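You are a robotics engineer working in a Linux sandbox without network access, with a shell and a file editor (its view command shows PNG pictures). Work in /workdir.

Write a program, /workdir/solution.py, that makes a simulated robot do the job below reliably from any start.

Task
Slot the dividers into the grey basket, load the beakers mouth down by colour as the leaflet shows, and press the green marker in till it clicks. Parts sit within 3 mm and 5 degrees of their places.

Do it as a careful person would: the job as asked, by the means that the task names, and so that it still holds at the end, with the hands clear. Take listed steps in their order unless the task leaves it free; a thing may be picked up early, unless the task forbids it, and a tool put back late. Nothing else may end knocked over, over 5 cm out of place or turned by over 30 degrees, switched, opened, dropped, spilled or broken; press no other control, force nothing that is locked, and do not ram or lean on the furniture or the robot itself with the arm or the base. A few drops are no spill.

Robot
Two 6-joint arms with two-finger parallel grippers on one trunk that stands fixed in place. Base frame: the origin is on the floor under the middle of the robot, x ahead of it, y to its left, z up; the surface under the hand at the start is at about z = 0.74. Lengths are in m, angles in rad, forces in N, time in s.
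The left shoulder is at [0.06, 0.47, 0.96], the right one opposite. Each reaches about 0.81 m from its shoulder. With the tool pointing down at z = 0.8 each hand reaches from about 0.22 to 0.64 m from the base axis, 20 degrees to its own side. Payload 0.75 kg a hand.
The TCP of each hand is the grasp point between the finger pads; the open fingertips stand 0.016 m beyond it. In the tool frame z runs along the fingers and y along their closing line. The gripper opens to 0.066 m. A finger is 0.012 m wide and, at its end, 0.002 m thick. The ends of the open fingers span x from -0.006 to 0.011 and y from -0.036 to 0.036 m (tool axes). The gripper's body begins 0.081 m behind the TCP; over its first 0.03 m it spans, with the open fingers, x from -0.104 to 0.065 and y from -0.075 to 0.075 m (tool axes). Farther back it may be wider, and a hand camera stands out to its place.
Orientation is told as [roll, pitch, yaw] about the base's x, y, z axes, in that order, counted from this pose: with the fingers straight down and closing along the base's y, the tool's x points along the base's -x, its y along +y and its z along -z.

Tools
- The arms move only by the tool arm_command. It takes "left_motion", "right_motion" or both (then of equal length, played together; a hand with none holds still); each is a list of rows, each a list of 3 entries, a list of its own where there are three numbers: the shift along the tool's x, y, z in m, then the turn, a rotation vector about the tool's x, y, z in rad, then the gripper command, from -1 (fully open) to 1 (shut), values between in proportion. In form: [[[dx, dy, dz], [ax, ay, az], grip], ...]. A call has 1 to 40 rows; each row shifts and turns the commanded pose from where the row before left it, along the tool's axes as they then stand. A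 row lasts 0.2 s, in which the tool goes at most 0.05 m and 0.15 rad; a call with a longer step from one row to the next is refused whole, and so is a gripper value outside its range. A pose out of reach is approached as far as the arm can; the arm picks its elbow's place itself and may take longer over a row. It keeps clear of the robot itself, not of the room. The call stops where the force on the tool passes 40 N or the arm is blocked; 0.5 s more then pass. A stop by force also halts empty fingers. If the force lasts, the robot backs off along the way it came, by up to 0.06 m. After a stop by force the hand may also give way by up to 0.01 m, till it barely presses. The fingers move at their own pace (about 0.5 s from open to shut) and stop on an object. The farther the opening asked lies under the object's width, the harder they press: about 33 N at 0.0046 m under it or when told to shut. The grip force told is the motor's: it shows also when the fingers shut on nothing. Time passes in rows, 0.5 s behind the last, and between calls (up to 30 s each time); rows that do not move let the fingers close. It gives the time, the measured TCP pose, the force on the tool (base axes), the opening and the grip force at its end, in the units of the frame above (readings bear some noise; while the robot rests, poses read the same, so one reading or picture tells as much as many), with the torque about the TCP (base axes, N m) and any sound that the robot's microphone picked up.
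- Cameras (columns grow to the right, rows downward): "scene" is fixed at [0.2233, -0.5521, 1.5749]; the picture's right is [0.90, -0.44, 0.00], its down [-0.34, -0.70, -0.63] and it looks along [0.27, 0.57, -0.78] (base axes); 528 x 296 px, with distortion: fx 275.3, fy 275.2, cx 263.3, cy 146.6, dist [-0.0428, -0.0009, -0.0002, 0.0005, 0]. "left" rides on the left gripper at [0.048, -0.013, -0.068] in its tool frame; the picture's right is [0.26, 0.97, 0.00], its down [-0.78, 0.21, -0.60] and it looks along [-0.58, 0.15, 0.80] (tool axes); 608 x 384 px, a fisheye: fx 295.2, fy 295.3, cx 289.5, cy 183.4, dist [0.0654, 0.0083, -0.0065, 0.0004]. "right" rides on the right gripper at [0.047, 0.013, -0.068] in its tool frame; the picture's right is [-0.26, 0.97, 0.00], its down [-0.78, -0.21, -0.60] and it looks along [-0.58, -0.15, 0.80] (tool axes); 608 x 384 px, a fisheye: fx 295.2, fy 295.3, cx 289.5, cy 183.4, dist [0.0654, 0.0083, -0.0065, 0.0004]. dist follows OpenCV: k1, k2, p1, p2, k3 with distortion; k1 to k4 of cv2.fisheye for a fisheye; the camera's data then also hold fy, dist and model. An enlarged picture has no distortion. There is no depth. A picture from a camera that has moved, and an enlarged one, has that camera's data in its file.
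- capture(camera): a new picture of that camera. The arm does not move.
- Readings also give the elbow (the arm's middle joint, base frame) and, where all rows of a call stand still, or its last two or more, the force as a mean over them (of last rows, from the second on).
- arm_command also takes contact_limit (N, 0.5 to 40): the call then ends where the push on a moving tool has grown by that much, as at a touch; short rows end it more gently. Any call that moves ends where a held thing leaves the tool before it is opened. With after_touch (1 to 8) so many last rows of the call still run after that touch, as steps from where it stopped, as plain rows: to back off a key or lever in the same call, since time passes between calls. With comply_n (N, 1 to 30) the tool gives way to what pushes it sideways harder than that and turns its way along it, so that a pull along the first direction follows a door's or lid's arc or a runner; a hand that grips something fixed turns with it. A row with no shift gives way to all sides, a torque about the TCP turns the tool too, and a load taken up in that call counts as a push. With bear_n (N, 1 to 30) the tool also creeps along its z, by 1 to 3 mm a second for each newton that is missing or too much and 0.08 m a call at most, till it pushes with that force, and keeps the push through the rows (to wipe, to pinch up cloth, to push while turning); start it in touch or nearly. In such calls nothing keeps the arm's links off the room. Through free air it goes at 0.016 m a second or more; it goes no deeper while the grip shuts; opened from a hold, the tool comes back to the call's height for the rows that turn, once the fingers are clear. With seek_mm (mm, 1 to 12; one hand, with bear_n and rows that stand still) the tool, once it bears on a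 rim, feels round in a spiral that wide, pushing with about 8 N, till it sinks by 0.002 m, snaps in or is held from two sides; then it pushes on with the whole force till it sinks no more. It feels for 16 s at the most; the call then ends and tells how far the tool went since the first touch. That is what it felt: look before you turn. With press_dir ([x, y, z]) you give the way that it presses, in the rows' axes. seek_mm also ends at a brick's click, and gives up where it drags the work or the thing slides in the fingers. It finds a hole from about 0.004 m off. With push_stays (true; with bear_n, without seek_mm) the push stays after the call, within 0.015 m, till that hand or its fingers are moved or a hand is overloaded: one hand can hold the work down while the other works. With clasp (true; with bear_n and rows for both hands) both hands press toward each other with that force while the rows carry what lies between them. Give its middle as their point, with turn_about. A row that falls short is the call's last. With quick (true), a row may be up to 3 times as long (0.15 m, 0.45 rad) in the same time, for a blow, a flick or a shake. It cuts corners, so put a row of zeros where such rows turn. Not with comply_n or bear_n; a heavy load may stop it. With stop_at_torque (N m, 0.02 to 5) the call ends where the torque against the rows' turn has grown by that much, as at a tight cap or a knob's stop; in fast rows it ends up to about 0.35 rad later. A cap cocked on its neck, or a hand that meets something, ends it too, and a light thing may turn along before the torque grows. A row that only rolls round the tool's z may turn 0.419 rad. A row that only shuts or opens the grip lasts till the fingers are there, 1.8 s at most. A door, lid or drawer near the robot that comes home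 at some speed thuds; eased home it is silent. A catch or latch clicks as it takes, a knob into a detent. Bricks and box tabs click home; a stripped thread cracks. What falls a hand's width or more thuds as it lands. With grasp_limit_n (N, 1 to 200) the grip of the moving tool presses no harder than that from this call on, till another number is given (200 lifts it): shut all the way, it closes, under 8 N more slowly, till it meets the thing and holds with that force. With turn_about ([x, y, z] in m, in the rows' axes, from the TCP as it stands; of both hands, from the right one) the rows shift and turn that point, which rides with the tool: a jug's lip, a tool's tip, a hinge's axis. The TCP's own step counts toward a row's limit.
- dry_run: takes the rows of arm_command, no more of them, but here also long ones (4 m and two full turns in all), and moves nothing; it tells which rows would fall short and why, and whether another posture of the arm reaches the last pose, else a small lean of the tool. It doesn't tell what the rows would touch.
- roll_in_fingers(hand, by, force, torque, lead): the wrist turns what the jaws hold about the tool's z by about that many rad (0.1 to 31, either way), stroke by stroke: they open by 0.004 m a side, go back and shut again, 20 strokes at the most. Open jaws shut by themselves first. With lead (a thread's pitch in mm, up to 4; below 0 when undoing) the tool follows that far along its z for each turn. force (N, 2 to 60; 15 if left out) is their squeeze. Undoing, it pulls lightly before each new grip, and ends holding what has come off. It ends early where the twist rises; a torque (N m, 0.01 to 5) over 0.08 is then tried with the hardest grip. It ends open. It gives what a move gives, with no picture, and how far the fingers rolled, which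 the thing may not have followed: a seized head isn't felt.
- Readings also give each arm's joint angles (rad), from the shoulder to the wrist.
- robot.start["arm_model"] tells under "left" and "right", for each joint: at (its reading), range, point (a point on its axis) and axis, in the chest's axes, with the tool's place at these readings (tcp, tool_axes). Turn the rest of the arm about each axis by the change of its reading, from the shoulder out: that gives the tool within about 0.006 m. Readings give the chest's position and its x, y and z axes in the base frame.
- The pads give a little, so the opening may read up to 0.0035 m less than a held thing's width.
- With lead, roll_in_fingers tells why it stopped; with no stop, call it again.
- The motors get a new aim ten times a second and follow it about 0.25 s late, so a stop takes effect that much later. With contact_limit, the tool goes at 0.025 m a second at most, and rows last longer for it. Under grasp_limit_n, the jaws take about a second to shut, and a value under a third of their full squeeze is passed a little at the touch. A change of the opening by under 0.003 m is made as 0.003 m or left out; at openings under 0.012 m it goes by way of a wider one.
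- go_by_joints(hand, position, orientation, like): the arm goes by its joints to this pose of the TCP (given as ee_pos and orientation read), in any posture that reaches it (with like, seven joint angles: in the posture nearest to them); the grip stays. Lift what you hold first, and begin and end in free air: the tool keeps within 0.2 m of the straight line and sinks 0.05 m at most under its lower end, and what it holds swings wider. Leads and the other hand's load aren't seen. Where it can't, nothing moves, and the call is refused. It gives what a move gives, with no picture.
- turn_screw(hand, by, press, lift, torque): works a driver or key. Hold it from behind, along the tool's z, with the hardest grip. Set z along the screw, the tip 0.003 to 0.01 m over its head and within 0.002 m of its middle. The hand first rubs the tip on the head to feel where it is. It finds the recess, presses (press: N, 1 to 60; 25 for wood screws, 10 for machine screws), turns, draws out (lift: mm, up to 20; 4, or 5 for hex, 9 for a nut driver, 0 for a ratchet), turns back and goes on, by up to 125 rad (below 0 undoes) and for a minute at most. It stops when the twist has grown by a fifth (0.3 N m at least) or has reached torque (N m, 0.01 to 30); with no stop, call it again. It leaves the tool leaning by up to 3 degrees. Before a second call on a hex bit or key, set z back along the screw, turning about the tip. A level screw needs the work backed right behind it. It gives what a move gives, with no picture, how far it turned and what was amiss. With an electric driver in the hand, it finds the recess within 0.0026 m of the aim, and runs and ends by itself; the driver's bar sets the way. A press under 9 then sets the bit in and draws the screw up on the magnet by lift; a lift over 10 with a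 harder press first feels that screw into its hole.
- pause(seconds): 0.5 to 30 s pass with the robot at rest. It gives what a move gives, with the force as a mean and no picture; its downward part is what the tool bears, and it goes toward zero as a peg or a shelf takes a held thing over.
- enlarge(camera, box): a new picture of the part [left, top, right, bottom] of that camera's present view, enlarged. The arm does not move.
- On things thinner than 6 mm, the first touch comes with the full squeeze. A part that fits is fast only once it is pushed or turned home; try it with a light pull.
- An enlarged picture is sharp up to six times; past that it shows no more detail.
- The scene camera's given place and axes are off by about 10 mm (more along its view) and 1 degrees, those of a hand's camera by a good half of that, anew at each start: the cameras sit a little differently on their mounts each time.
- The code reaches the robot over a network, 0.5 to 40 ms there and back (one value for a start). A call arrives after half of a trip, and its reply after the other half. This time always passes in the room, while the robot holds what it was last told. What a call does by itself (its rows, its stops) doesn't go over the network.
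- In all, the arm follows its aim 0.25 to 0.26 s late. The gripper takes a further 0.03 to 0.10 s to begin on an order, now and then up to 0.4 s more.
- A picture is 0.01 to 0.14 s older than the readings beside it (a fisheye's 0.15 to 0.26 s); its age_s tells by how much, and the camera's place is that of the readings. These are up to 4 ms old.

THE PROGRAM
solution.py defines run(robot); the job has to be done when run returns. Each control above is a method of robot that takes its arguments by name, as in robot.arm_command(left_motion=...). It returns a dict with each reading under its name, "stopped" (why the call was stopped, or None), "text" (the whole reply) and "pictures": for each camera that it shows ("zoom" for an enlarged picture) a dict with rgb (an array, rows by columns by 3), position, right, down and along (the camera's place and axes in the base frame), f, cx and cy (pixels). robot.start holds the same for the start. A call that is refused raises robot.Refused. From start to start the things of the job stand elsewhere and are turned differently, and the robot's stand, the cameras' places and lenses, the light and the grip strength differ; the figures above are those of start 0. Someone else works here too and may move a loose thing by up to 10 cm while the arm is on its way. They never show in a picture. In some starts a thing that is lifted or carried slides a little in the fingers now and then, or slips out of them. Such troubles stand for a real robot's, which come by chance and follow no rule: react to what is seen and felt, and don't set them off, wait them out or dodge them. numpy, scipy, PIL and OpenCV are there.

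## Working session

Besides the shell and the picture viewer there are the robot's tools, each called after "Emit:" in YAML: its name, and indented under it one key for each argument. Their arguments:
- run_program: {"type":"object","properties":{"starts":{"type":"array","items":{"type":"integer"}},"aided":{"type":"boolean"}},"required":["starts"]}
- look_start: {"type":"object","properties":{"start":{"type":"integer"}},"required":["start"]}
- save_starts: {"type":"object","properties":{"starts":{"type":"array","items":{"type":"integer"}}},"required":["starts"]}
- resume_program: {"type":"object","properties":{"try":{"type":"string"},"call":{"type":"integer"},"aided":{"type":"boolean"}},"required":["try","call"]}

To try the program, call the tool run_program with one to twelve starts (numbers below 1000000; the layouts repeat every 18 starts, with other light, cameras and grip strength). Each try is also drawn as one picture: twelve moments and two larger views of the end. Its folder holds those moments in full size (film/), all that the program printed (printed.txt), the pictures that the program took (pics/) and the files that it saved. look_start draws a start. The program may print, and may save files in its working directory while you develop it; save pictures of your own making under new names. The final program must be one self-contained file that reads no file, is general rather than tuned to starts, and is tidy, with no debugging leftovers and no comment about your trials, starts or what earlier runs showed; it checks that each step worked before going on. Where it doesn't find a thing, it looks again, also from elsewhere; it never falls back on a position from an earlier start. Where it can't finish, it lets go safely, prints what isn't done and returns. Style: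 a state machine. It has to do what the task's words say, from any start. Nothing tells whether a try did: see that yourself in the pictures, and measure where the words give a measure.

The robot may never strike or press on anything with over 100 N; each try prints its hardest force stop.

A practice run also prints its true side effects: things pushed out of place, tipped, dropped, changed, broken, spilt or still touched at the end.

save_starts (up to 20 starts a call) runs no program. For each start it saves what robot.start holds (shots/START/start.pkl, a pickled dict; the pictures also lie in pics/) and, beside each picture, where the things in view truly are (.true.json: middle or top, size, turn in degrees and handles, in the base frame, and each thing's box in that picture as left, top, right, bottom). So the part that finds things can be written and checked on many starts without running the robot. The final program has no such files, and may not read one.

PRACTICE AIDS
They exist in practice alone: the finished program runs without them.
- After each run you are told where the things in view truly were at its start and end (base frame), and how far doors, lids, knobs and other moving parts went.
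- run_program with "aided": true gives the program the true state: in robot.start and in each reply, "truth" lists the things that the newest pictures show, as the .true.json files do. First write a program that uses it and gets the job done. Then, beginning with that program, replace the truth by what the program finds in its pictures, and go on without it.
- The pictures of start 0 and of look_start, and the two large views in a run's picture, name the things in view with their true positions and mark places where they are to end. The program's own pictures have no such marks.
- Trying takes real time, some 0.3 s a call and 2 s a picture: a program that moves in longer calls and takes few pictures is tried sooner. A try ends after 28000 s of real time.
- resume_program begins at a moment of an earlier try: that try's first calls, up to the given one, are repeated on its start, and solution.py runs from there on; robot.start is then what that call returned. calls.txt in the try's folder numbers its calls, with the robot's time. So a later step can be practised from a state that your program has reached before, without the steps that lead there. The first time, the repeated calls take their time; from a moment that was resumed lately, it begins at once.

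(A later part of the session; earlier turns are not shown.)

Emit:
run_program:
  starts: [36,37,38,39,40,41,42,43,44,45,46,47]
  aided: true

```text
start 36: the program ran to its end; ended at 1401 s after 1046 calls; force stops 0; side effects: none; picture: runs/020_start36/film.png
truly, at the start (base frame, m): grey beaker basket middle [0.461, 0.056, 0.766], turned -72.0 degrees; long black divider middle [0.462, 0.364, 0.768], turned -78.0 degrees; short white divider middle [0.512, 0.375, 0.768], turned 102.0 degrees; long black divider middle [0.563, 0.387, 0.768], turned -78.0 degrees; short white divider middle [0.614, 0.398, 0.768], turned 102.0 degrees; blue beaker middle [0.329, -0.161, 0.784], turned 108.0 degrees; blue beaker middle [0.449, -0.258, 0.784], turned 92.0 degrees; blue beaker middle [0.608, -0.335, 0.784], turned 83.0 degrees; yellow beaker middle [0.31, -0.247, 0.784], turned 84.0 degrees; yellow beaker middle [0.465, -0.342, 0.784], turned 103.0 degrees; yellow beaker middle [0.584, -0.146, 0.784], turned 106.0 degrees; red beaker middle [0.322, -0.337, 0.784], turned 83.0 degrees; red beaker middle [0.418, -0.144, 0.784], turned 76.0 degrees; red beaker middle [0.576, -0.235, 0.784], turned 90.0 degrees; green marker middle [0.349, 0.337, 0.756], turned -118.0 degrees; marker block middle [0.349, 0.337, 0.747], turned -118.0 degrees
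truly, at the end (base frame, m): grey beaker basket middle [0.443, 0.059, 0.766], turned -71.0 degrees; long black divider middle [0.422, 0.052, 0.768], turned 109.0 degrees; short white divider middle [0.443, 0.098, 0.768], turned -161.0 degrees; long black divider middle [0.489, 0.074, 0.768], turned -71.0 degrees; short white divider middle [0.468, 0.027, 0.768], turned -161.0 degrees; blue beaker middle [0.521, 0.086, 0.79], turned 137.0 degrees; blue beaker middle [0.498, 0.157, 0.79], turned 144.0 degrees; blue beaker middle [0.546, 0.014, 0.79], turned 113.0 degrees; yellow beaker middle [0.432, 0.134, 0.79], turned 126.0 degrees; yellow beaker middle [0.479, -0.008, 0.79], turned 132.0 degrees; yellow beaker middle [0.455, 0.063, 0.79], turned 126.0 degrees; red beaker middle [0.413, -0.031, 0.79], turned 113.0 degrees; red beaker middle [0.39, 0.041, 0.79], turned 95.0 degrees; red beaker middle [0.364, 0.112, 0.79], turned 132.0 degrees; green marker middle [0.339, 0.023, 0.795], turned -110.0 degrees; marker block middle [0.349, 0.338, 0.747], turned -118.0 degrees
slot: a pose is out of the left arm's reach
pick: the left hand has missed the blue beaker

start 37: the program ran to its end; ended at 1859 s after 1408 calls; force stops 1, the hardest at 45 N; side effects: none; picture: runs/020_start37/film.png
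truly, at the start (base frame, m): grey beaker basket middle [0.478, 0.018, 0.766], turned 82.0 degrees; long black divider middle [0.454, 0.346, 0.768], turned -97.0 degrees; short white divider middle [0.506, 0.34, 0.768], turned 83.0 degrees; long black divider middle [0.558, 0.334, 0.768], turned -97.0 degrees; short white divider middle [0.609, 0.328, 0.768], turned 83.0 degrees; blue beaker middle [0.39, -0.197, 0.784], turned 83.0 degrees; blue beaker middle [0.54, -0.296, 0.784], turned 101.0 degrees; blue beaker middle [0.728, -0.345, 0.784], turned 103.0 degrees; yellow beaker middle [0.421, -0.283, 0.784], turned 116.0 degrees; yellow beaker middle [0.571, -0.39, 0.784], turned 109.0 degrees; yellow beaker middle [0.632, -0.209, 0.784], turned 65.0 degrees; red beaker middle [0.39, -0.381, 0.784], turned 93.0 degrees; red beaker middle [0.536, -0.174, 0.784], turned 68.0 degrees; red beaker middle [0.631, -0.293, 0.784], turned 94.0 degrees; green marker middle [0.352, 0.251, 0.756], turned -51.0 degrees; marker block middle [0.352, 0.251, 0.747], turned -51.0 degrees
truly, at the end (base frame, m): grey beaker basket middle [0.447, 0.049, 0.766], turned 98.0 degrees; long black divider middle [0.468, 0.052, 0.768], turned 99.0 degrees; short white divider middle [0.439, 0.009, 0.768], turned -171.0 degrees; long black divider middle [0.399, 0.042, 0.768], turned -82.0 degrees; short white divider middle [0.428, 0.083, 0.768], turned 9.0 degrees; blue beaker middle [0.376, -0.039, 0.79], turned 92.0 degrees; blue beaker middle [0.364, 0.037, 0.79], turned 130.0 degrees; blue beaker middle [0.353, 0.11, 0.79], turned 168.0 degrees; yellow beaker middle [0.446, -0.027, 0.79], turned 147.0 degrees; yellow beaker middle [0.423, 0.121, 0.79], turned 140.0 degrees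; yellow beaker middle [0.434, 0.047, 0.79], turned 97.0 degrees; red beaker middle [0.493, 0.131, 0.79], turned -170.0 degrees; red beaker middle [0.503, 0.056, 0.79], turned 121.0 degrees; red beaker middle [0.515, -0.016, 0.79], turned 114.0 degrees; green marker middle [0.555, 0.065, 0.795], turned 177.0 degrees; handle block middle [0.4, 0.65, 0.747], turned -90.0 degrees
slot: the black divider cannot be put down as it is held
slot: the white divider cannot be put down as it is held
slot: the divider does not go into its grooves
slot: the divider does not go into its grooves

start 38: the program ran to its end; ended at 1791 s after 1308 calls; force stops 0; side effects: none; picture: runs/020_start38/film.png
truly, at the start (base frame, m): grey beaker basket middle [0.463, 0.072, 0.766], turned -12.0 degrees; long black divider middle [0.468, 0.375, 0.768], turned -98.0 degrees; short white divider middle [0.519, 0.368, 0.768], turned 82.0 degrees; long black divider middle [0.571, 0.361, 0.768], turned -98.0 degrees; short white divider middle [0.622, 0.354, 0.768], turned 82.0 degrees; blue beaker middle [0.324, -0.151, 0.784], turned 68.0 degrees; blue beaker middle [0.463, -0.245, 0.784], turned 58.0 degrees; blue beaker middle [0.668, -0.354, 0.784], turned 114.0 degrees; yellow beaker middle [0.343, -0.236, 0.784], turned 84.0 degrees; yellow beaker middle [0.484, -0.375, 0.784], turned 100.0 degrees; yellow beaker middle [0.578, -0.131, 0.784], turned 84.0 degrees; red beaker middle [0.346, -0.371, 0.784], turned 122.0 degrees; red beaker middle [0.444, -0.152, 0.784], turned 89.0 degrees; red beaker middle [0.562, -0.271, 0.784], turned 112.0 degrees; green marker middle [0.365, 0.322, 0.756], turned -79.0 degrees; marker block middle [0.365, 0.322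, 0.747], turned -79.0 degrees
truly, at the end (base frame, m): grey beaker basket middle [0.45, 0.058, 0.766], turned -14.0 degrees; long black divider middle [0.462, 0.105, 0.768], turned -14.0 degrees; short white divider middle [0.417, 0.08, 0.768], turned 76.0 degrees; long black divider middle [0.445, 0.037, 0.768], turned 166.0 degrees; short white divider middle [0.49, 0.061, 0.768], turned 76.0 degrees; blue beaker middle [0.544, 0.122, 0.79], turned 99.0 degrees; blue beaker middle [0.47, 0.139, 0.79], turned 110.0 degrees; blue beaker middle [0.398, 0.157, 0.79], turned 167.0 degrees; yellow beaker middle [0.381, 0.088, 0.79], turned 93.0 degrees; yellow beaker middle [0.453, 0.07, 0.79], turned 120.0 degrees; yellow beaker middle [0.526, 0.054, 0.79], turned 102.0 degrees; red beaker middle [0.364, 0.021, 0.79], turned 142.0 degrees; red beaker middle [0.436, 0.002, 0.79], turned 97.0 degrees; red beaker middle [0.51, -0.015, 0.79], turned 132.0 degrees; green marker middle [0.421, -0.048, 0.802], turned 49.0 degrees; marker block middle [0.365, 0.322, 0.747], turned -79.0 degrees
slot: a pose is out of the left arm's reach
set: the blue beaker is not to be made out in the hand
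press: the marker has not clicked
not done: a green marker is not in its place

start 39: the program ran to its end; ended at 1414 s after 1046 calls; force stops 1, the hardest at 40 N; side effects: none; picture: runs/020_start39/film.png
truly, at the start (base frame, m): grey beaker basket middle [0.482, 0.007, 0.766], turned 54.0 degrees; long black divider middle [0.454, 0.299, 0.768], turned -72.0 degrees; short white divider middle [0.503, 0.315, 0.768], turned 108.0 degrees; long black divider middle [0.553, 0.331, 0.768], turned -72.0 degrees; short white divider middle [0.602, 0.347, 0.768], turned 108.0 degrees; blue beaker middle [0.394, -0.22, 0.784], turned 100.0 degrees; blue beaker middle [0.499, -0.283, 0.784], turned 103.0 degrees; blue beaker middle [0.566, -0.375, 0.784], turned 103.0 degrees; yellow beaker middle [0.367, -0.303, 0.784], turned 89.0 degrees; yellow beaker middle [0.483, -0.415, 0.784], turned 86.0 degrees; yellow beaker middle [0.605, -0.206, 0.784], turned 94.0 degrees; red beaker middle [0.341, -0.426, 0.784], turned 78.0 degrees; red beaker middle [0.481, -0.205, 0.784], turned 90.0 degrees; red beaker middle [0.593, -0.291, 0.784], turned 95.0 degrees; green marker middle [0.295, 0.247, 0.756], turned -102.0 degrees; marker block middle [0.295, 0.247, 0.747], turned -102.0 degrees
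truly, at the end (base frame, m): grey beaker basket middle [0.417, 0.078, 0.766], turned 67.0 degrees; long black divider middle [0.373, 0.096, 0.768], turned -112.0 degrees; short white divider middle [0.42, 0.118, 0.768], turned 157.0 degrees; long black divider middle [0.437, 0.07, 0.768], turned -112.0 degrees; short white divider middle [0.391, 0.048, 0.768], turned 157.0 degrees; blue beaker middle [0.312, 0.042, 0.79], turned 136.0 degrees; blue beaker middle [0.369, 0.179, 0.79], turned 154.0 degrees; blue beaker middle [0.34, 0.111, 0.79], turned 158.0 degrees; yellow beaker middle [0.377, 0.014, 0.79], turned 78.0 degrees; yellow beaker middle [0.434, 0.152, 0.79], turned 108.0 degrees; yellow beaker middle [0.405, 0.084, 0.79], turned 126.0 degrees; red beaker middle [0.499, 0.126, 0.79], turned 156.0 degrees; red beaker middle [0.44, -0.013, 0.79], turned 77.0 degrees; red beaker middle [0.469, 0.057, 0.79], turned 152.0 degrees; green marker middle [0.518, 0.036, 0.796], turned -158.0 degrees; black filter handle middle [0.35, 0.65, 0.765], turned -90.0 degrees

start 40: the program ran to its end; ended at 839 s after 597 calls; force stops 0; side effects: none; picture: runs/020_start40/film.png
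truly, at the start (base frame, m): grey beaker basket middle [0.509, 0.138, 0.766], turned 172.0 degrees; long black divider middle [0.457, 0.449, 0.768], turned -80.0 degrees; short white divider middle [0.508, 0.458, 0.768], turned 100.0 degrees; long black divider middle [0.559, 0.467, 0.768], turned -80.0 degrees; short white divider middle [0.611, 0.477, 0.768], turned 100.0 degrees; blue beaker middle [0.378, -0.052, 0.784], turned 108.0 degrees; blue beaker middle [0.481, -0.139, 0.784], turned 90.0 degrees; blue beaker middle [0.693, -0.144, 0.784], turned 90.0 degrees; yellow beaker middle [0.311, -0.16, 0.784], turned 102.0 degrees; yellow beaker middle [0.508, -0.252, 0.784], turned 65.0 degrees; yellow beaker middle [0.575, -0.059, 0.784], turned 98.0 degrees; red beaker middle [0.393, -0.27, 0.784], turned 113.0 degrees; red beaker middle [0.478, -0.062, 0.784], turned 86.0 degrees; red beaker middle [0.59, -0.143, 0.784], turned 101.0 degrees; green marker middle [0.319, 0.339, 0.756], turned -105.0 degrees; marker block middle [0.319, 0.339, 0.747], turned -105.0 degrees
truly, at the end (base frame, m): grey beaker basket middle [0.498, 0.146, 0.766], turned 172.0 degrees; long black divider middle [0.501, 0.167, 0.768], turned -8.0 degrees; short white divider middle [0.459, 0.139, 0.768], turned 82.0 degrees; long black divider middle [0.491, 0.099, 0.768], turned -8.0 degrees; short white divider middle [0.533, 0.128, 0.768], turned 82.0 degrees; blue beaker middle [0.486, 0.065, 0.79], turned 125.0 degrees; blue beaker middle [0.561, 0.053, 0.79], turned 137.0 degrees; blue beaker middle [0.754, -0.136, 0.784], turned 93.0 degrees; yellow beaker middle [0.311, -0.16, 0.784], turned 102.0 degrees; yellow beaker middle [0.508, -0.252, 0.784], turned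 65.0 degrees; yellow beaker middle [0.575, -0.059, 0.784], turned 98.0 degrees; red beaker middle [0.393, -0.27, 0.784], turned 113.0 degrees; red beaker middle [0.478, -0.062, 0.784], turned 86.0 degrees; red beaker middle [0.59, -0.143, 0.784], turned 101.0 degrees; green marker middle [0.319, 0.339, 0.756], turned -105.0 degrees; marker block middle [0.319, 0.339, 0.747], turned -105.0 degrees
set: the blue beaker is not to be made out in the hand
set: the basket is not where it was
set: a pose is out of the left arm's reach
not done: a blue beaker is not in its place
not done: a yellow beaker is not in its place
not done: a yellow beaker is not in its place
not done: a yellow beaker is not in its place
not done: a red beaker is not in its place
not done: a red beaker is not in its place
not done: a red beaker is not in its place
not done: a green marker is not in its place

start 41: the program ran to its end; ended at 1398 s after 1026 calls; force stops 0; side effects: none; picture: runs/020_start41/film.png
truly, at the start (base frame, m): grey beaker basket middle [0.499, 0.048, 0.766], turned -171.0 degrees; long black divider middle [0.494, 0.383, 0.768], turned -112.0 degrees; short white divider middle [0.542, 0.363, 0.768], turned 68.0 degrees; long black divider middle [0.59, 0.344, 0.768], turned -112.0 degrees; short white divider middle [0.638, 0.324, 0.768], turned 68.0 degrees; blue beaker middle [0.366, -0.167, 0.784], turned 83.0 degrees; blue beaker middle [0.471, -0.239, 0.784], turned 87.0 degrees; blue beaker middle [0.583, -0.379, 0.784], turned 70.0 degrees; yellow beaker middle [0.337, -0.253, 0.784], turned 76.0 degrees; yellow beaker middle [0.465, -0.377, 0.784], turned 84.0 degrees; yellow beaker middle [0.571, -0.167, 0.784], turned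 90.0 degrees; red beaker middle [0.386, -0.352, 0.784], turned 82.0 degrees; red beaker middle [0.467, -0.156, 0.784], turned 116.0 degrees; red beaker middle [0.683, -0.25, 0.784], turned 105.0 degrees; green marker middle [0.307, 0.18, 0.756], turned -94.0 degrees; marker block middle [0.307, 0.18, 0.747], turned -94.0 degrees
truly, at the end (base frame, m): grey beaker basket middle [0.484, 0.086, 0.766], turned -172.0 degrees; long black divider middle [0.481, 0.108, 0.768], turned -171.0 degrees; short white divider middle [0.449, 0.068, 0.768], turned -82.0 degrees; long black divider middle [0.491, 0.039, 0.768], turned -172.0 degrees; short white divider middle [0.522, 0.079, 0.768], turned -82.0 degrees; blue beaker middle [0.57, 0.015, 0.79], turned 115.0 degrees; blue beaker middle [0.42, -0.008, 0.79], turned 107.0 degrees; blue beaker middle [0.496, 0.005, 0.79], turned 101.0 degrees; yellow beaker middle [0.56, 0.084, 0.79], turned 129.0 degrees; yellow beaker middle [0.485, 0.074, 0.79], turned 149.0 degrees; yellow beaker middle [0.41, 0.062, 0.79], turned 121.0 degrees; red beaker middle [0.548, 0.155, 0.79], turned 147.0 degrees; red beaker middle [0.476, 0.143, 0.79], turned 170.0 degrees; red beaker middle [0.402, 0.133, 0.79], turned 159.0 degrees; green marker middle [0.467, 0.195, 0.795], turned -108.0 degrees; black filter handle middle [0.35, 0.7, 0.765], turned -90.0 degrees

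start 42: the program ran to its end; ended at 1325 s after 968 calls; force stops 0; side effects: none; picture: runs/020_start42/film.png
truly, at the start (base frame, m): grey beaker basket middle [0.513, 0.161, 0.766], turned -156.0 degrees; long black divider middle [0.417, 0.459, 0.768], turned -83.0 degrees; short white divider middle [0.469, 0.465, 0.768], turned 97.0 degrees; long black divider middle [0.52, 0.472, 0.768], turned -83.0 degrees; short white divider middle [0.572, 0.478, 0.768], turned 97.0 degrees; blue beaker middle [0.308, -0.052, 0.784], turned 74.0 degrees; blue beaker middle [0.499, -0.154, 0.784], turned 83.0 degrees; blue beaker middle [0.563, -0.278, 0.784], turned 107.0 degrees; yellow beaker middle [0.369, -0.16, 0.784], turned 77.0 degrees; yellow beaker middle [0.466, -0.258, 0.784], turned 104.0 degrees; yellow beaker middle [0.563, -0.062, 0.784], turned 67.0 degrees; red beaker middle [0.382, -0.264, 0.784], turned 80.0 degrees; red beaker middle [0.474, -0.048, 0.784], turned 86.0 degrees; red beaker middle [0.605, -0.175, 0.784], turned 102.0 degrees; green marker middle [0.298, 0.299, 0.756], turned -85.0 degrees; marker block middle [0.298, 0.299, 0.747], turned -85.0 degrees
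truly, at the end (base frame, m): grey beaker basket middle [0.512, 0.161, 0.766], turned -156.0 degrees; long black divider middle [0.503, 0.181, 0.768], turned 24.0 degrees; short white divider middle [0.483, 0.134, 0.768], turned 114.0 degrees; long black divider middle [0.531, 0.117, 0.768], turned 24.0 degrees; short white divider middle [0.552, 0.164, 0.768], turned 114.0 degrees; blue beaker middle [0.614, 0.115, 0.79], turned 117.0 degrees; blue beaker middle [0.545, 0.085, 0.79], turned 93.0 degrees; blue beaker middle [0.477, 0.055, 0.79], turned 130.0 degrees; yellow beaker middle [0.586, 0.178, 0.79], turned 145.0 degrees; yellow beaker middle [0.517, 0.149, 0.79], turned 161.0 degrees; yellow beaker middle [0.448, 0.119, 0.79], turned 116.0 degrees; red beaker middle [0.419, 0.182, 0.79], turned 129.0 degrees; red beaker middle [0.557, 0.243, 0.79], turned 144.0 degrees; red beaker middle [0.489, 0.213, 0.79], turned 162.0 degrees; green marker middle [0.468, 0.262, 0.795], turned -95.0 degrees; divider stand middle [0.492, 0.468, 0.75], turned -83.0 degrees
pick: the red beaker has left the left hand

start 43: the program ran to its end; ended at 2354 s after 1704 calls; force stops 0; side effects: none; picture: runs/020_start43/film.png
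truly, at the start (base frame, m): grey beaker basket middle [0.524, 0.048, 0.766], turned -110.0 degrees; long black divider middle [0.426, 0.365, 0.768], turned -105.0 degrees; short white divider middle [0.477, 0.351, 0.768], turned 75.0 degrees; long black divider middle [0.527, 0.337, 0.768], turned -105.0 degrees; short white divider middle [0.577, 0.324, 0.768], turned 75.0 degrees; blue beaker middle [0.315, -0.143, 0.784], turned 112.0 degrees; blue beaker middle [0.466, -0.25, 0.784], turned 86.0 degrees; blue beaker middle [0.678, -0.263, 0.784], turned 76.0 degrees; yellow beaker middle [0.355, -0.234, 0.784], turned 86.0 degrees; yellow beaker middle [0.467, -0.371, 0.784], turned 74.0 degrees; yellow beaker middle [0.591, -0.165, 0.784], turned 77.0 degrees; red beaker middle [0.335, -0.36, 0.784], turned 100.0 degrees; red beaker middle [0.458, -0.161, 0.784], turned 104.0 degrees; red beaker middle [0.569, -0.297, 0.784], turned 79.0 degrees; green marker middle [0.321, 0.321, 0.756], turned -92.0 degrees; marker block middle [0.321, 0.321, 0.747], turned -92.0 degrees
truly, at the end (base frame, m): grey beaker basket middle [0.484, 0.046, 0.766], turned -91.0 degrees; long black divider middle [0.462, 0.046, 0.768], turned -91.0 degrees; short white divider middle [0.498, 0.082, 0.768], turned 179.0 degrees; long black divider middle [0.532, 0.045, 0.768], turned -91.0 degrees; short white divider middle [0.497, 0.008, 0.768], turned 180.0 degrees; blue beaker middle [0.568, 0.045, 0.79], turned 112.0 degrees; blue beaker middle [0.569, 0.12, 0.79], turned 153.0 degrees; blue beaker middle [0.567, -0.031, 0.79], turned 98.0 degrees; yellow beaker middle [0.497, 0.12, 0.79], turned 153.0 degrees; yellow beaker middle [0.498, -0.03, 0.79], turned 107.0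 degrees; yellow beaker middle [0.498, 0.044, 0.79], turned 110.0 degrees; red beaker middle [0.427, 0.12, 0.79], turned 166.0 degrees; red beaker middle [0.427, -0.029, 0.79], turned 116.0 degrees; red beaker middle [0.428, 0.046, 0.79], turned 112.0 degrees; green marker middle [0.335, 0.068, 0.751], turned -40.0 degrees; marker block middle [0.321, 0.321, 0.747], turned -92.0 degrees
slot: the divider does not go into its grooves
slot: the divider does not go into its grooves
set: the basket is not where it was
set: the basket is not where it was
set: the basket is not where it was
set: the basket is not where it was
set: the basket is not where it was
insert: the basket is not where it was
insert: the basket is not where it was
insert: the basket is not where it was
insert: the basket is not where it was
insert: the basket is not where it was
insert: the basket is not where it was
insert: the basket is not where it was
press: the marker has not clicked
not done: a green marker is not in its place

start 44: the program ran to its end; ended at 1432 s after 1083 calls; force stops 0; side effects: none; picture: runs/020_start44/film.png
truly, at the start (base frame, m): grey beaker basket middle [0.435, 0.04, 0.766], turned -98.0 degrees; long black divider middle [0.405, 0.312, 0.768], turned -82.0 degrees; short white divider middle [0.456, 0.319, 0.768], turned 98.0 degrees; long black divider middle [0.508, 0.327, 0.768], turned -82.0 degrees; short white divider middle [0.559, 0.334, 0.768], turned 98.0 degrees; blue beaker middle [0.344, -0.203, 0.784], turned 89.0 degrees; blue beaker middle [0.448, -0.285, 0.784], turned 81.0 degrees; blue beaker middle [0.535, -0.391, 0.784], turned 81.0 degrees; yellow beaker middle [0.293, -0.299, 0.784], turned 65.0 degrees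; yellow beaker middle [0.413, -0.387, 0.784], turned 100.0 degrees; yellow beaker middle [0.577, -0.153, 0.784], turned 93.0 degrees; red beaker middle [0.327, -0.427, 0.784], turned 112.0 degrees; red beaker middle [0.468, -0.207, 0.784], turned 90.0 degrees; red beaker middle [0.546, -0.264, 0.784], turned 88.0 degrees; green marker middle [0.293, 0.222, 0.756], turned -70.0 degrees; marker block middle [0.293, 0.222, 0.747], turned -70.0 degrees
truly, at the end (base frame, m): grey beaker basket middle [0.435, 0.037, 0.766], turned -98.0 degrees; long black divider middle [0.413, 0.04, 0.768], turned -98.0 degrees; short white divider middle [0.443, -0.002, 0.768], turned 172.0 degrees; long black divider middle [0.483, 0.031, 0.768], turned -98.0 degrees; short white divider middle [0.454, 0.073, 0.768], turned 172.0 degrees; blue beaker middle [0.529, 0.101, 0.79], turned 120.0 degrees; blue beaker middle [0.508, -0.048, 0.79], turned 97.0 degrees; blue beaker middle [0.518, 0.026, 0.79], turned 133.0 degrees; yellow beaker middle [0.459, 0.11, 0.79], turned 94.0 degrees; yellow beaker middle [0.438, -0.039, 0.79], turned 124.0 degrees; yellow beaker middle [0.448, 0.036, 0.79], turned 108.0 degrees; red beaker middle [0.37, -0.029, 0.79], turned 139.0 degrees; red beaker middle [0.378, 0.044, 0.79], turned 105.0 degrees; red beaker middle [0.388, 0.119, 0.79], turned 126.0 degrees; green marker middle [0.326, 0.052, 0.795], turned -66.0 degrees; steel baffle middle [0.465, 0.581, 0.749], turned -90.0 degrees
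slot: the white divider cannot be put down as it is held
set: the yellow beaker has left the right hand

start 45: the program ran to its end; ended at 2600 s after 2352 calls; force stops 0; side effects: divider short is still touched; picture: runs/020_start45/film.png
truly, at the start (base frame, m): grey beaker basket middle [0.529, 0.044, 0.766], turned 161.0 degrees; long black divider middle [0.545, 0.354, 0.768], turned -82.0 degrees; short white divider middle [0.597, 0.361, 0.768], turned 98.0 degrees; long black divider middle [0.648, 0.369, 0.768], turned -82.0 degrees; short white divider middle [0.7, 0.376, 0.768], turned 98.0 degrees; blue beaker middle [0.362, -0.162, 0.784], turned 106.0 degrees; blue beaker middle [0.525, -0.247, 0.784], turned 119.0 degrees; blue beaker middle [0.693, -0.323, 0.784], turned 87.0 degrees; yellow beaker middle [0.404, -0.246, 0.784], turned 83.0 degrees; yellow beaker middle [0.551, -0.364, 0.784], turned 106.0 degrees; yellow beaker middle [0.627, -0.172, 0.784], turned 93.0 degrees; red beaker middle [0.429, -0.389, 0.784], turned 97.0 degrees; red beaker middle [0.531, -0.155, 0.784], turned 90.0 degrees; red beaker middle [0.75, -0.197, 0.784], turned 93.0 degrees; green marker middle [0.442, 0.291, 0.756], turned -111.0 degrees; marker block middle [0.442, 0.291, 0.747], turned -111.0 degrees
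truly, at the end (base frame, m): grey beaker basket middle [0.425, 0.153, 0.766], turned -166.0 degrees; long black divider middle [0.419, 0.175, 0.768], turned 14.0 degrees; short white divider middle [0.598, 0.362, 0.768], turned 98.0 degrees; long black divider middle [0.436, 0.107, 0.768], turned 14.0 degrees; short white divider middle [0.464, 0.149, 0.831], turned 104.0 degrees; blue beaker middle [0.362, -0.162, 0.784], turned 106.0 degrees; blue beaker middle [0.525, -0.247, 0.784], turned 119.0 degrees; blue beaker middle [0.693, -0.323, 0.784], turned 87.0 degrees; yellow beaker middle [0.404, -0.246, 0.784], turned 83.0 degrees; yellow beaker middle [0.551, -0.364, 0.784], turned 106.0 degrees; yellow beaker middle [0.627, -0.172, 0.784], turned 93.0 degrees; red beaker middle [0.429, -0.389, 0.784], turned 97.0 degrees; red beaker middle [0.531, -0.155, 0.784], turned 90.0 degrees; red beaker middle [0.75, -0.197, 0.784], turned 93.0 degrees; green marker middle [0.442, 0.291, 0.756], turned -111.0 degrees; marker block middle [0.442, 0.291, 0.747], turned -111.0 degrees
slot: the divider does not go into its grooves
slot: the divider does not go into its grooves
slot: the divider does not go into its grooves
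slot: the divider does not go into its grooves
slot: the divider does not go into its grooves
slot: the divider does not go into its grooves
slot: the divider does not go into its grooves
slot: the divider does not go into its grooves
slot: the divider does not go into its grooves
slot: the divider does not go into its grooves
slot: the divider does not go into its grooves
slot: the divider does not go into its grooves
slot: the divider does not go into its grooves
slot: the divider does not go into its grooves
slot: the divider does not go into its grooves
orners(0.01), scene.basket.corners()]))
  File "solution.py", line 1834, in look
    view, other = arm.look(points), self.other(arm)
                  ~~~~~~~~^^^^^^^^
  File "solution.py", line 2536, in _logged_look
    v = _look(self, box)
  File "solution.py", line 1343, in look
    view = View(self.robot.enlarge(camera=self.side, box=box)['pictures']['zoom'])
                ~~~~~~~~~~~~~~~~~~^^^^^^^^^^^^^^^^^^^^^^^^^^^
  File "solution.py", line 2547, in call
    if s.clock > 2600: raise RuntimeError('too long')
                       ^^^^^^^^^^^^^^^^^^^^^^^^^^^^^^
RuntimeError: too long

start 46: the program ran to its end; ended at 647 s after 433 calls; force stops 0; side effects: none; picture: runs/020_start46/film.png
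truly, at the start (base frame, m): grey beaker basket middle [0.537, 0.049, 0.766], turned -74.0 degrees; long black divider middle [0.442, 0.436, 0.768], turned -126.0 degrees; short white divider middle [0.485, 0.406, 0.768], turned 54.0 degrees; long black divider middle [0.527, 0.375, 0.768], turned -126.0 degrees; short white divider middle [0.569, 0.345, 0.768], turned 54.0 degrees; blue beaker middle [0.322, -0.097, 0.784], turned 84.0 degrees; blue beaker middle [0.475, -0.257, 0.784], turned 82.0 degrees; blue beaker middle [0.658, -0.352, 0.784], turned 116.0 degrees; yellow beaker middle [0.336, -0.255, 0.784], turned 66.0 degrees; yellow beaker middle [0.562, -0.341, 0.784], turned 72.0 degrees; yellow beaker middle [0.595, -0.172, 0.784], turned 90.0 degrees; red beaker middle [0.42, -0.357, 0.784], turned 114.0 degrees; red beaker middle [0.462, -0.16, 0.784], turned 92.0 degrees; red beaker middle [0.682, -0.231, 0.784], turned 63.0 degrees; green marker middle [0.313, 0.279, 0.756], turned -76.0 degrees; marker block middle [0.313, 0.279, 0.747], turned -76.0 degrees
truly, at the end (base frame, m): grey beaker basket middle [0.508, 0.079, 0.766], turned -86.0 degrees; long black divider middle [0.486, 0.077, 0.768], turned 94.0 degrees; short white divider middle [0.501, 0.402, 0.768], turned 55.0 degrees; long black divider middle [0.555, 0.082, 0.768], turned 94.0 degrees; short white divider middle [0.518, 0.117, 0.768], turned 4.0 degrees; blue beaker middle [0.322, -0.097, 0.784], turned 84.0 degrees; blue beaker middle [0.475, -0.257, 0.784], turned 82.0 degrees; blue beaker middle [0.658, -0.352, 0.784], turned 116.0 degrees; yellow beaker middle [0.336, -0.255, 0.784], turned 66.0 degrees; yellow beaker middle [0.562, -0.341, 0.784], turned 72.0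 degrees; yellow beaker middle [0.595, -0.172, 0.784], turned 90.0 degrees; red beaker middle [0.42, -0.357, 0.784], turned 114.0 degrees; red beaker middle [0.462, -0.16, 0.784], turned 92.0 degrees; red beaker middle [0.682, -0.231, 0.784], turned 63.0 degrees; green marker middle [0.313, 0.279, 0.756], turned -76.0 degrees; divider stand middle [0.505, 0.391, 0.75], turned -126.0 degrees
slot: the white divider cannot be put down as it is held
slot: the white divider cannot be put down as it is held
slot: the white divider cannot be put down as it is held
slot: the white divider cannot be put down as it is held
slot: the white divider cannot be put down as it is held
not done: a white divider is not in its place
not done: a blue beaker is not in its place
not done: a blue beaker is not in its place
not done: a blue beaker is not in its place
not done: a yellow beaker is not in its place
not done: a yellow beaker is not in its place
not done: a yellow beaker is not in its place
not done: a red beaker is not in its place
not done: a red beaker is not in its place
not done: a red beaker is not in its place
not done: a green marker is not in its place

start 47: the program ran to its end; ended at 1848 s after 1178 calls; force stops 0; side effects: none; picture: runs/020_start47/film.png
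truly, at the start (base frame, m): grey beaker basket middle [0.508, -0.013, 0.766], turned -100.0 degrees; long black divider middle [0.443, 0.275, 0.768], turned -75.0 degrees; short white divider middle [0.493, 0.288, 0.768], turned 105.0 degrees; long black divider middle [0.544, 0.301, 0.768], turned -75.0 degrees; short white divider middle [0.594, 0.314, 0.768], turned 105.0 degrees; blue beaker middle [0.32, -0.224, 0.784], turned 70.0 degrees; blue beaker middle [0.458, -0.33, 0.784], turned 92.0 degrees; blue beaker middle [0.68, -0.45, 0.784], turned 111.0 degrees; yellow beaker middle [0.316, -0.342, 0.784], turned 120.0 degrees; yellow beaker middle [0.469, -0.433, 0.784], turned 97.0 degrees; yellow beaker middle [0.611, -0.244, 0.784], turned 64.0 degrees; red beaker middle [0.33, -0.431, 0.784], turned 87.0 degrees; red beaker middle [0.485, -0.218, 0.784], turned 89.0 degrees; red beaker middle [0.621, -0.347, 0.784], turned 87.0 degrees; green marker middle [0.323, 0.199, 0.756], turned -61.0 degrees; marker block middle [0.323, 0.199, 0.747], turned -61.0 degrees
truly, at the end (base frame, m): grey beaker basket middle [0.467, 0.007, 0.766], turned -94.0 degrees; long black divider middle [0.445, 0.009, 0.768], turned -94.0 degrees; short white divider middle [0.482, 0.044, 0.768], turned -4.0 degrees; long black divider middle [0.514, 0.004, 0.768], turned -94.0 degrees; short white divider middle [0.477, -0.032, 0.768], turned 176.0 degrees; blue beaker middle [0.555, 0.076, 0.79], turned 111.0 degrees; blue beaker middle [0.544, -0.073, 0.79], turned 112.0 degrees; blue beaker middle [0.657, -0.01, 0.784], turned -104.0 degrees; yellow beaker middle [0.316, -0.342, 0.784], turned 120.0 degrees; yellow beaker middle [0.469, -0.433, 0.784], turned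 97.0 degrees; yellow beaker middle [0.611, -0.244, 0.784], turned 64.0 degrees; red beaker middle [0.33, -0.431, 0.784], turned 87.0 degrees; red beaker middle [0.485, -0.218, 0.784], turned 89.0 degrees; red beaker middle [0.621, -0.347, 0.784], turned 87.0 degrees; green marker middle [0.323, 0.199, 0.756], turned -61.0 degrees; black filter handle middle [0.35, 0.6, 0.765], turned -90.0 degrees
slot: the white divider cannot be put down as it is held
slot: the white divider cannot be put down as it is held
slot: the white divider cannot be put down as it is held
slot: the white divider cannot be put down as it is held
slot: the white divider cannot be put down as it is held
slot: the white divider cannot be put down as it is held
slot: the white divider cannot be put down as it is held
set: the basket is not where it was
set: the basket is not where it was
set: the basket is not where it was
set: the basket is not where it was
set: the basket is not where it was
set: the basket is not where it was
set: the basket is not where it was
set: the basket is not where it was
set: the basket is not where it was
set: the basket is not where it was
set: the basket is not where it was
set: the basket is not where it was
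set: the basket is not where it was
set: the basket is not where it was
set: the basket is not where it was
set: the basket is not where it was
set: the basket is not where it was
set: the basket is not where it was
set: the basket is not where it was
set: the blue beaker has left the right hand
not done: a blue beaker is not in its place
not done: a yellow beaker is not in its place
not done: a yellow beaker is not in its place
not done: a yellow beaker is not in its place
not done: a red beaker is not in its place
not done: a red beaker is not in its place
not done: a red beaker is not in its place
not done: a green marker is not in its place
```

```bash
cd /workdir && python3 dev/sum.py 020 && wc -l src/*.py
```

```text
020_start36  SC@127 KL6=0.0 KL0 <324 a pose is out of left arm's reach>x3=0.0 BL0 WL9=0.0 WL0=0.0 ~bR0 bL6 <638 left hand has missed blue beaker> bR29=1.3 bL29=0.6 bL0=1.5 ~yR0 yL9=1.4 yR14=0.5 yR23=2.2! yL0=0.3 rR0=0.6 rR11=2.1 rR20=3.0! rL0=0.5 IN@1278 ML0=0.0 IN@1370 FI@1396 1400.9 TRUTH 0.9 70.4 0.9/180 75.9/180 151.1/180 76.1/180 1.1/180 75.1/180 0.4/180 74.9/180 0.9/180 75.8/180 150.8/180 0.5/2 1400.9 wall 856

020_start37  SC@136 BR0 KL17 <260 black divider cannot be put down a>x2=0.0 KL-17=0.0 WL14 <477 white divider cannot be put down a> <607 divider does not go into its groov> <750 divider does not go into its groov>x13=0.0 WL14=0.0 BL0 bR0=1.8 bR6=1.1 bR26=1.5 ^yR17=1.4! yL0=0.9 yR6=1.6 yR17=1.1 ~rR0 rL32=1.5 rR17=2.1! rL23=1.3 rR17=1.7 IN@1701 ML-23=0.0 IN@1822 FI@1854 1859.4 TRUTH 0.6 70.5 1.6/180 73.8/180 148.5/180 73.5/180 2.2/180 74.8/180 0.2/180 75.2/180 1.7/180 73.8/180 148.8/180 1.3/5 1859.4 wall 1154

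020_start38  SC@135 KL3 <247 a pose is out of left arm's reach>x3=0.0 KL0x3=0.0 WL6=0.0 WL-3=0.0 ~bR0 bL6=0.6 ^bR11=1.0! bL0=0.4 bL26 <867 blue beaker is not to be made out >=1.7 BR0 yR32=2.4! yL14=1.4 yR23=1.2 yR17=0.8 rR17=2.4! rR17=1.9 rR9=1.5 rR3=1.1 IN@1389 ML-17 <1473 marker has not clicked> IN@1491 (1501 gone green) MR0 SC@1524 MR0 (1559 gone green) SC@1559 MR0 (1596 gone green) MR0 SC@1612 MR0 (1647 gone green) SC@1647 MR0 (1685 gone green) SC@1685 MR0 (1723 gone green) SC@1723 MR0 (1762 gone green) SC@1762 FI@1787 1790.8 TRUTH 69.6 0.5 0.7/180 75.6/180 0.8/180 74.4/180 149.4/180 149.7/180 74.7/180 1.5/180 150.9/180 75.9/180 1.1/180 7.9/80 1790.8 wall 1067

020_start39  SC@126 BR0 KL14=0.0 KL0x2=0.0 WL9=0.0 WL0=0.0 BL0 ^bR3=0.2! bL0=0.7 bR3=1.6 bR20=1.6 ^yR3=1.2! yL0=1.2 yR3=1.4 yR23=1.6 ~rR0 rL11=0.6 rR9=0.3 rR26=1.1 IN@1185 ML14=0.0 IN@1298 yL0=1.1 IN@1387 FI@1409 1414.3 TRUTH 69.5 0.6 75.3/180 0.8/180 75.3/180 0.8/180 74.7/180 75.8/180 0.9/180 74.2/180 76.0/180 1.4/180 74.0/180 1.8/4 1414.3 wall 865

020_start40  SC@137 KL6=0.0 KL0=0.0 WL11=2.3! WL14=0.0 WL0=0.0 bL23 <553 blue beaker is not to be made out > <593 basket is not where it was> <645 a pose is out of left arm's reach>=1.3 ~bR0 bL23=1.1 bR37 FI@831 838.7 TRUTH 0.6 69.5 74.7/180 0.3/180 270.7/180 334.0/180 401.3/180 181.8/180 207.7/180 254.0/180 335.2/180 355.6/180 389.6/180 215.2 838.7 wall 591

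020_start41  SC@128 BL0 KL11=0.0 KL0=0.0 WL11=0.0 WL0=0.0 bL34=1.2 bR20=1.1 bR6=1.3 ~yR0 yL17=0.6 ~yR0 yL6=0.7 yR17=1.4 ~rR0 rL6=2.0 ~rR0 rL0=0.9 rR32=2.3! rL0=1.5 IN@1270 ML0=0.0 IN@1366 FI@1393 1398.1 TRUTH 0.6 69.5 74.2/180 1.1/180 74.4/180 1.3/180 75.6/180 151.6/180 76.6/180 1.7/180 149.7/180 74.7/180 1.0/180 1.8/4 1398.1 wall 843

020_start42  SC@132 KL6=0.0 KL-3=0.0 WL3=0.0 WL0=0.0 ^bR26=1.6! bL14=0.6 bL20=1.1 bR26=0.8 ~yR0 yL0=0.5 ~yR20 yL0=1.0 yL32=1.1 ~rR0 rL0 <1024 red beaker has left left hand> ~rR14 rL0=0.5 rL23=0.9 rL0=1.5 IN@1231 ML0=0.0 IN@1304 FI@1320 1324.8 TRUTH 0.5 69.9 75.3/180 0.6/180 150.1/180 75.1/180 0.4/180 150.6/180 75.6/180 0.9/180 74.9/180 0.2/180 75.1/180 1.0 1324.8 wall 834

020_start43  SC@132 BL0 KL14=0.0 KL0=0.0 WL17=0.0 WL0 <583 divider does not go into its groov> <737 divider does not go into its groov>x9=0.0 BL0 ~bR0 bL11=1.1 bR26=1.9 bL26=2.8! bL23=0.8 ~yR0 yL0=2.3! yL0=1.1 yR11=2.0 yR26=1.8 ~rR0 rL0=0.9 rR3 <1523 basket is not where it was> <1549 basket is not where it was> <1575 basket is not where it was> <1602 basket is not where it was> <1628 basket is not where it was>=0.8 rR17=1.5 IN@1732 ML0 <1828 basket is not where it was> <1862 basket is not where it was> <1891 basket is not where it was> <1925 basket is not where it was> <1959 basket is not where it was> <1992 basket is not where it was> <2028 basket is not where it was> <2080 marker has not clicked> IN@2091 SC@2141 SC@2189 SC@2239 SC@2291 FI@2349 2354.0 TRUTH 0.2 70.0 0.7/180 75.3/180 150.5/180 75.6/180 1.4/180 76.8/180 2.0/180 73.3/180 76.0/180 1.4/180 74.0/180 61.8/90 2354.0 wall 1512

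020_start44  SC@137 KL11=0.0 KL0x3=0.0 WL11 <401 white divider cannot be put down a>x2=0.0 WL11=0.0 ^bR0=1.9! bL9=2.1 bR26 (663 gone blue) bR26=2.7! bL20=3.1! bL20=1.4 bR11=0.8 ^yR0 <897 yellow beaker has left right hand> SC@907 ^yR0=1.0! yL9=0.8 yR17=1.1 yR3=0.8 rR9=0.4 rR0=1.1 rR26=0.5 IN@1299 ML0=0.0 IN@1400 FI@1428 1432.3 TRUTH 0.8 70.4 75.8/180 1.1/180 74.3/180 1.0/180 75.7/180 74.2/180 0.8/180 75.8/180 1.0/180 74.7/180 149.7/180 0.6 1432.3 wall 881

020_start45  SC@125 BL0 KL17x2=0.0 KL0=0.0 WL17 <511 divider does not go into its groov> <642 divider does not go into its groov> <784 divider does not go into its groov> <918 divider does not go into its groov> <1054 divider does not go into its groov> <1189 divider does not go into its groov> <1323 divider does not go into its groov> <1468 divider does not go into its groov> <1607 divider does not go into its groov> <1752 divider does not go into its groov> <1901 divider does not go into its groov> <2049 divider does not go into its groov> <2194 divider does not go into its groov> <2338 divider does not go into its groov> <2483 divider does not go into its groov> 2600.3 TRUTH 0.8 69.3 97.5/180 63.0/180 449.2/180 466.8/180 495.2/180 353.8/180 370.4/180 400.5/180 500.1/180 528.3/180 565.1/180 66.0 2600.3 wall 1856

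020_start46  SC@127 BL0 KL17=0.0 KL3=0.0 WL17 <400 white divider cannot be put down a> <432 white divider cannot be put down a>=0.0 WL17 <534 white divider cannot be put down a> <567 white divider cannot be put down a> <609 white divider cannot be put down a> FI@623 647.3 TRUTH 0.9 69.1 74.7/180 0.5/180 516.7/180 442.0/180 367.3/180 336.3/180 262.6/180 190.1/180 448.1/180 383.4/180 323.1/180 227.8 647.3 wall 436

020_start47  SC@136 BR0 BR0 KL29x2=0.0 KL9=0.0 WL-23 <430 white divider cannot be put down a> <471 white divider cannot be put down a> <511 white divider cannot be put down a> <552 white divider cannot be put down a> <592 white divider cannot be put down a> <631 white divider cannot be put down a> <670 white divider cannot be put down a>=0.0 WL26x2=0.0 ~bR0 bL14=2.7! bL17=1.3 bR29 <1051 basket is not where it was> <1087 basket is not where it was> <1122 basket is not where it was> <1159 basket is not where it was> <1187 basket is not where it was> <1231 basket is not where it was> <1268 basket is not where it was> <1304 basket is not where it was> <1340 basket is not where it was> <1366 basket is not where it was> <1402 basket is not where it was> <1446 basket is not where it was> <1484 basket is not where it was> <1522 basket is not where it was> <1560 basket is not where it was> <1598 basket is not where it was> <1624 basket is not where it was> <1671 basket is not where it was> <1708 basket is not where it was> (1748 thud ) <1748 blue beaker has left right hand> bR17=0.8 FI@1843 1848.4 TRUTH 

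   150 src/p1_geometry.py
   379 src/p2_vision.py
   464 src/p3_parts.py
   419 src/p4_arm.py
   287 src/p5_plan.py
   396 src/p6_scene.py
   431 src/p7_job.py
  2526 total
```

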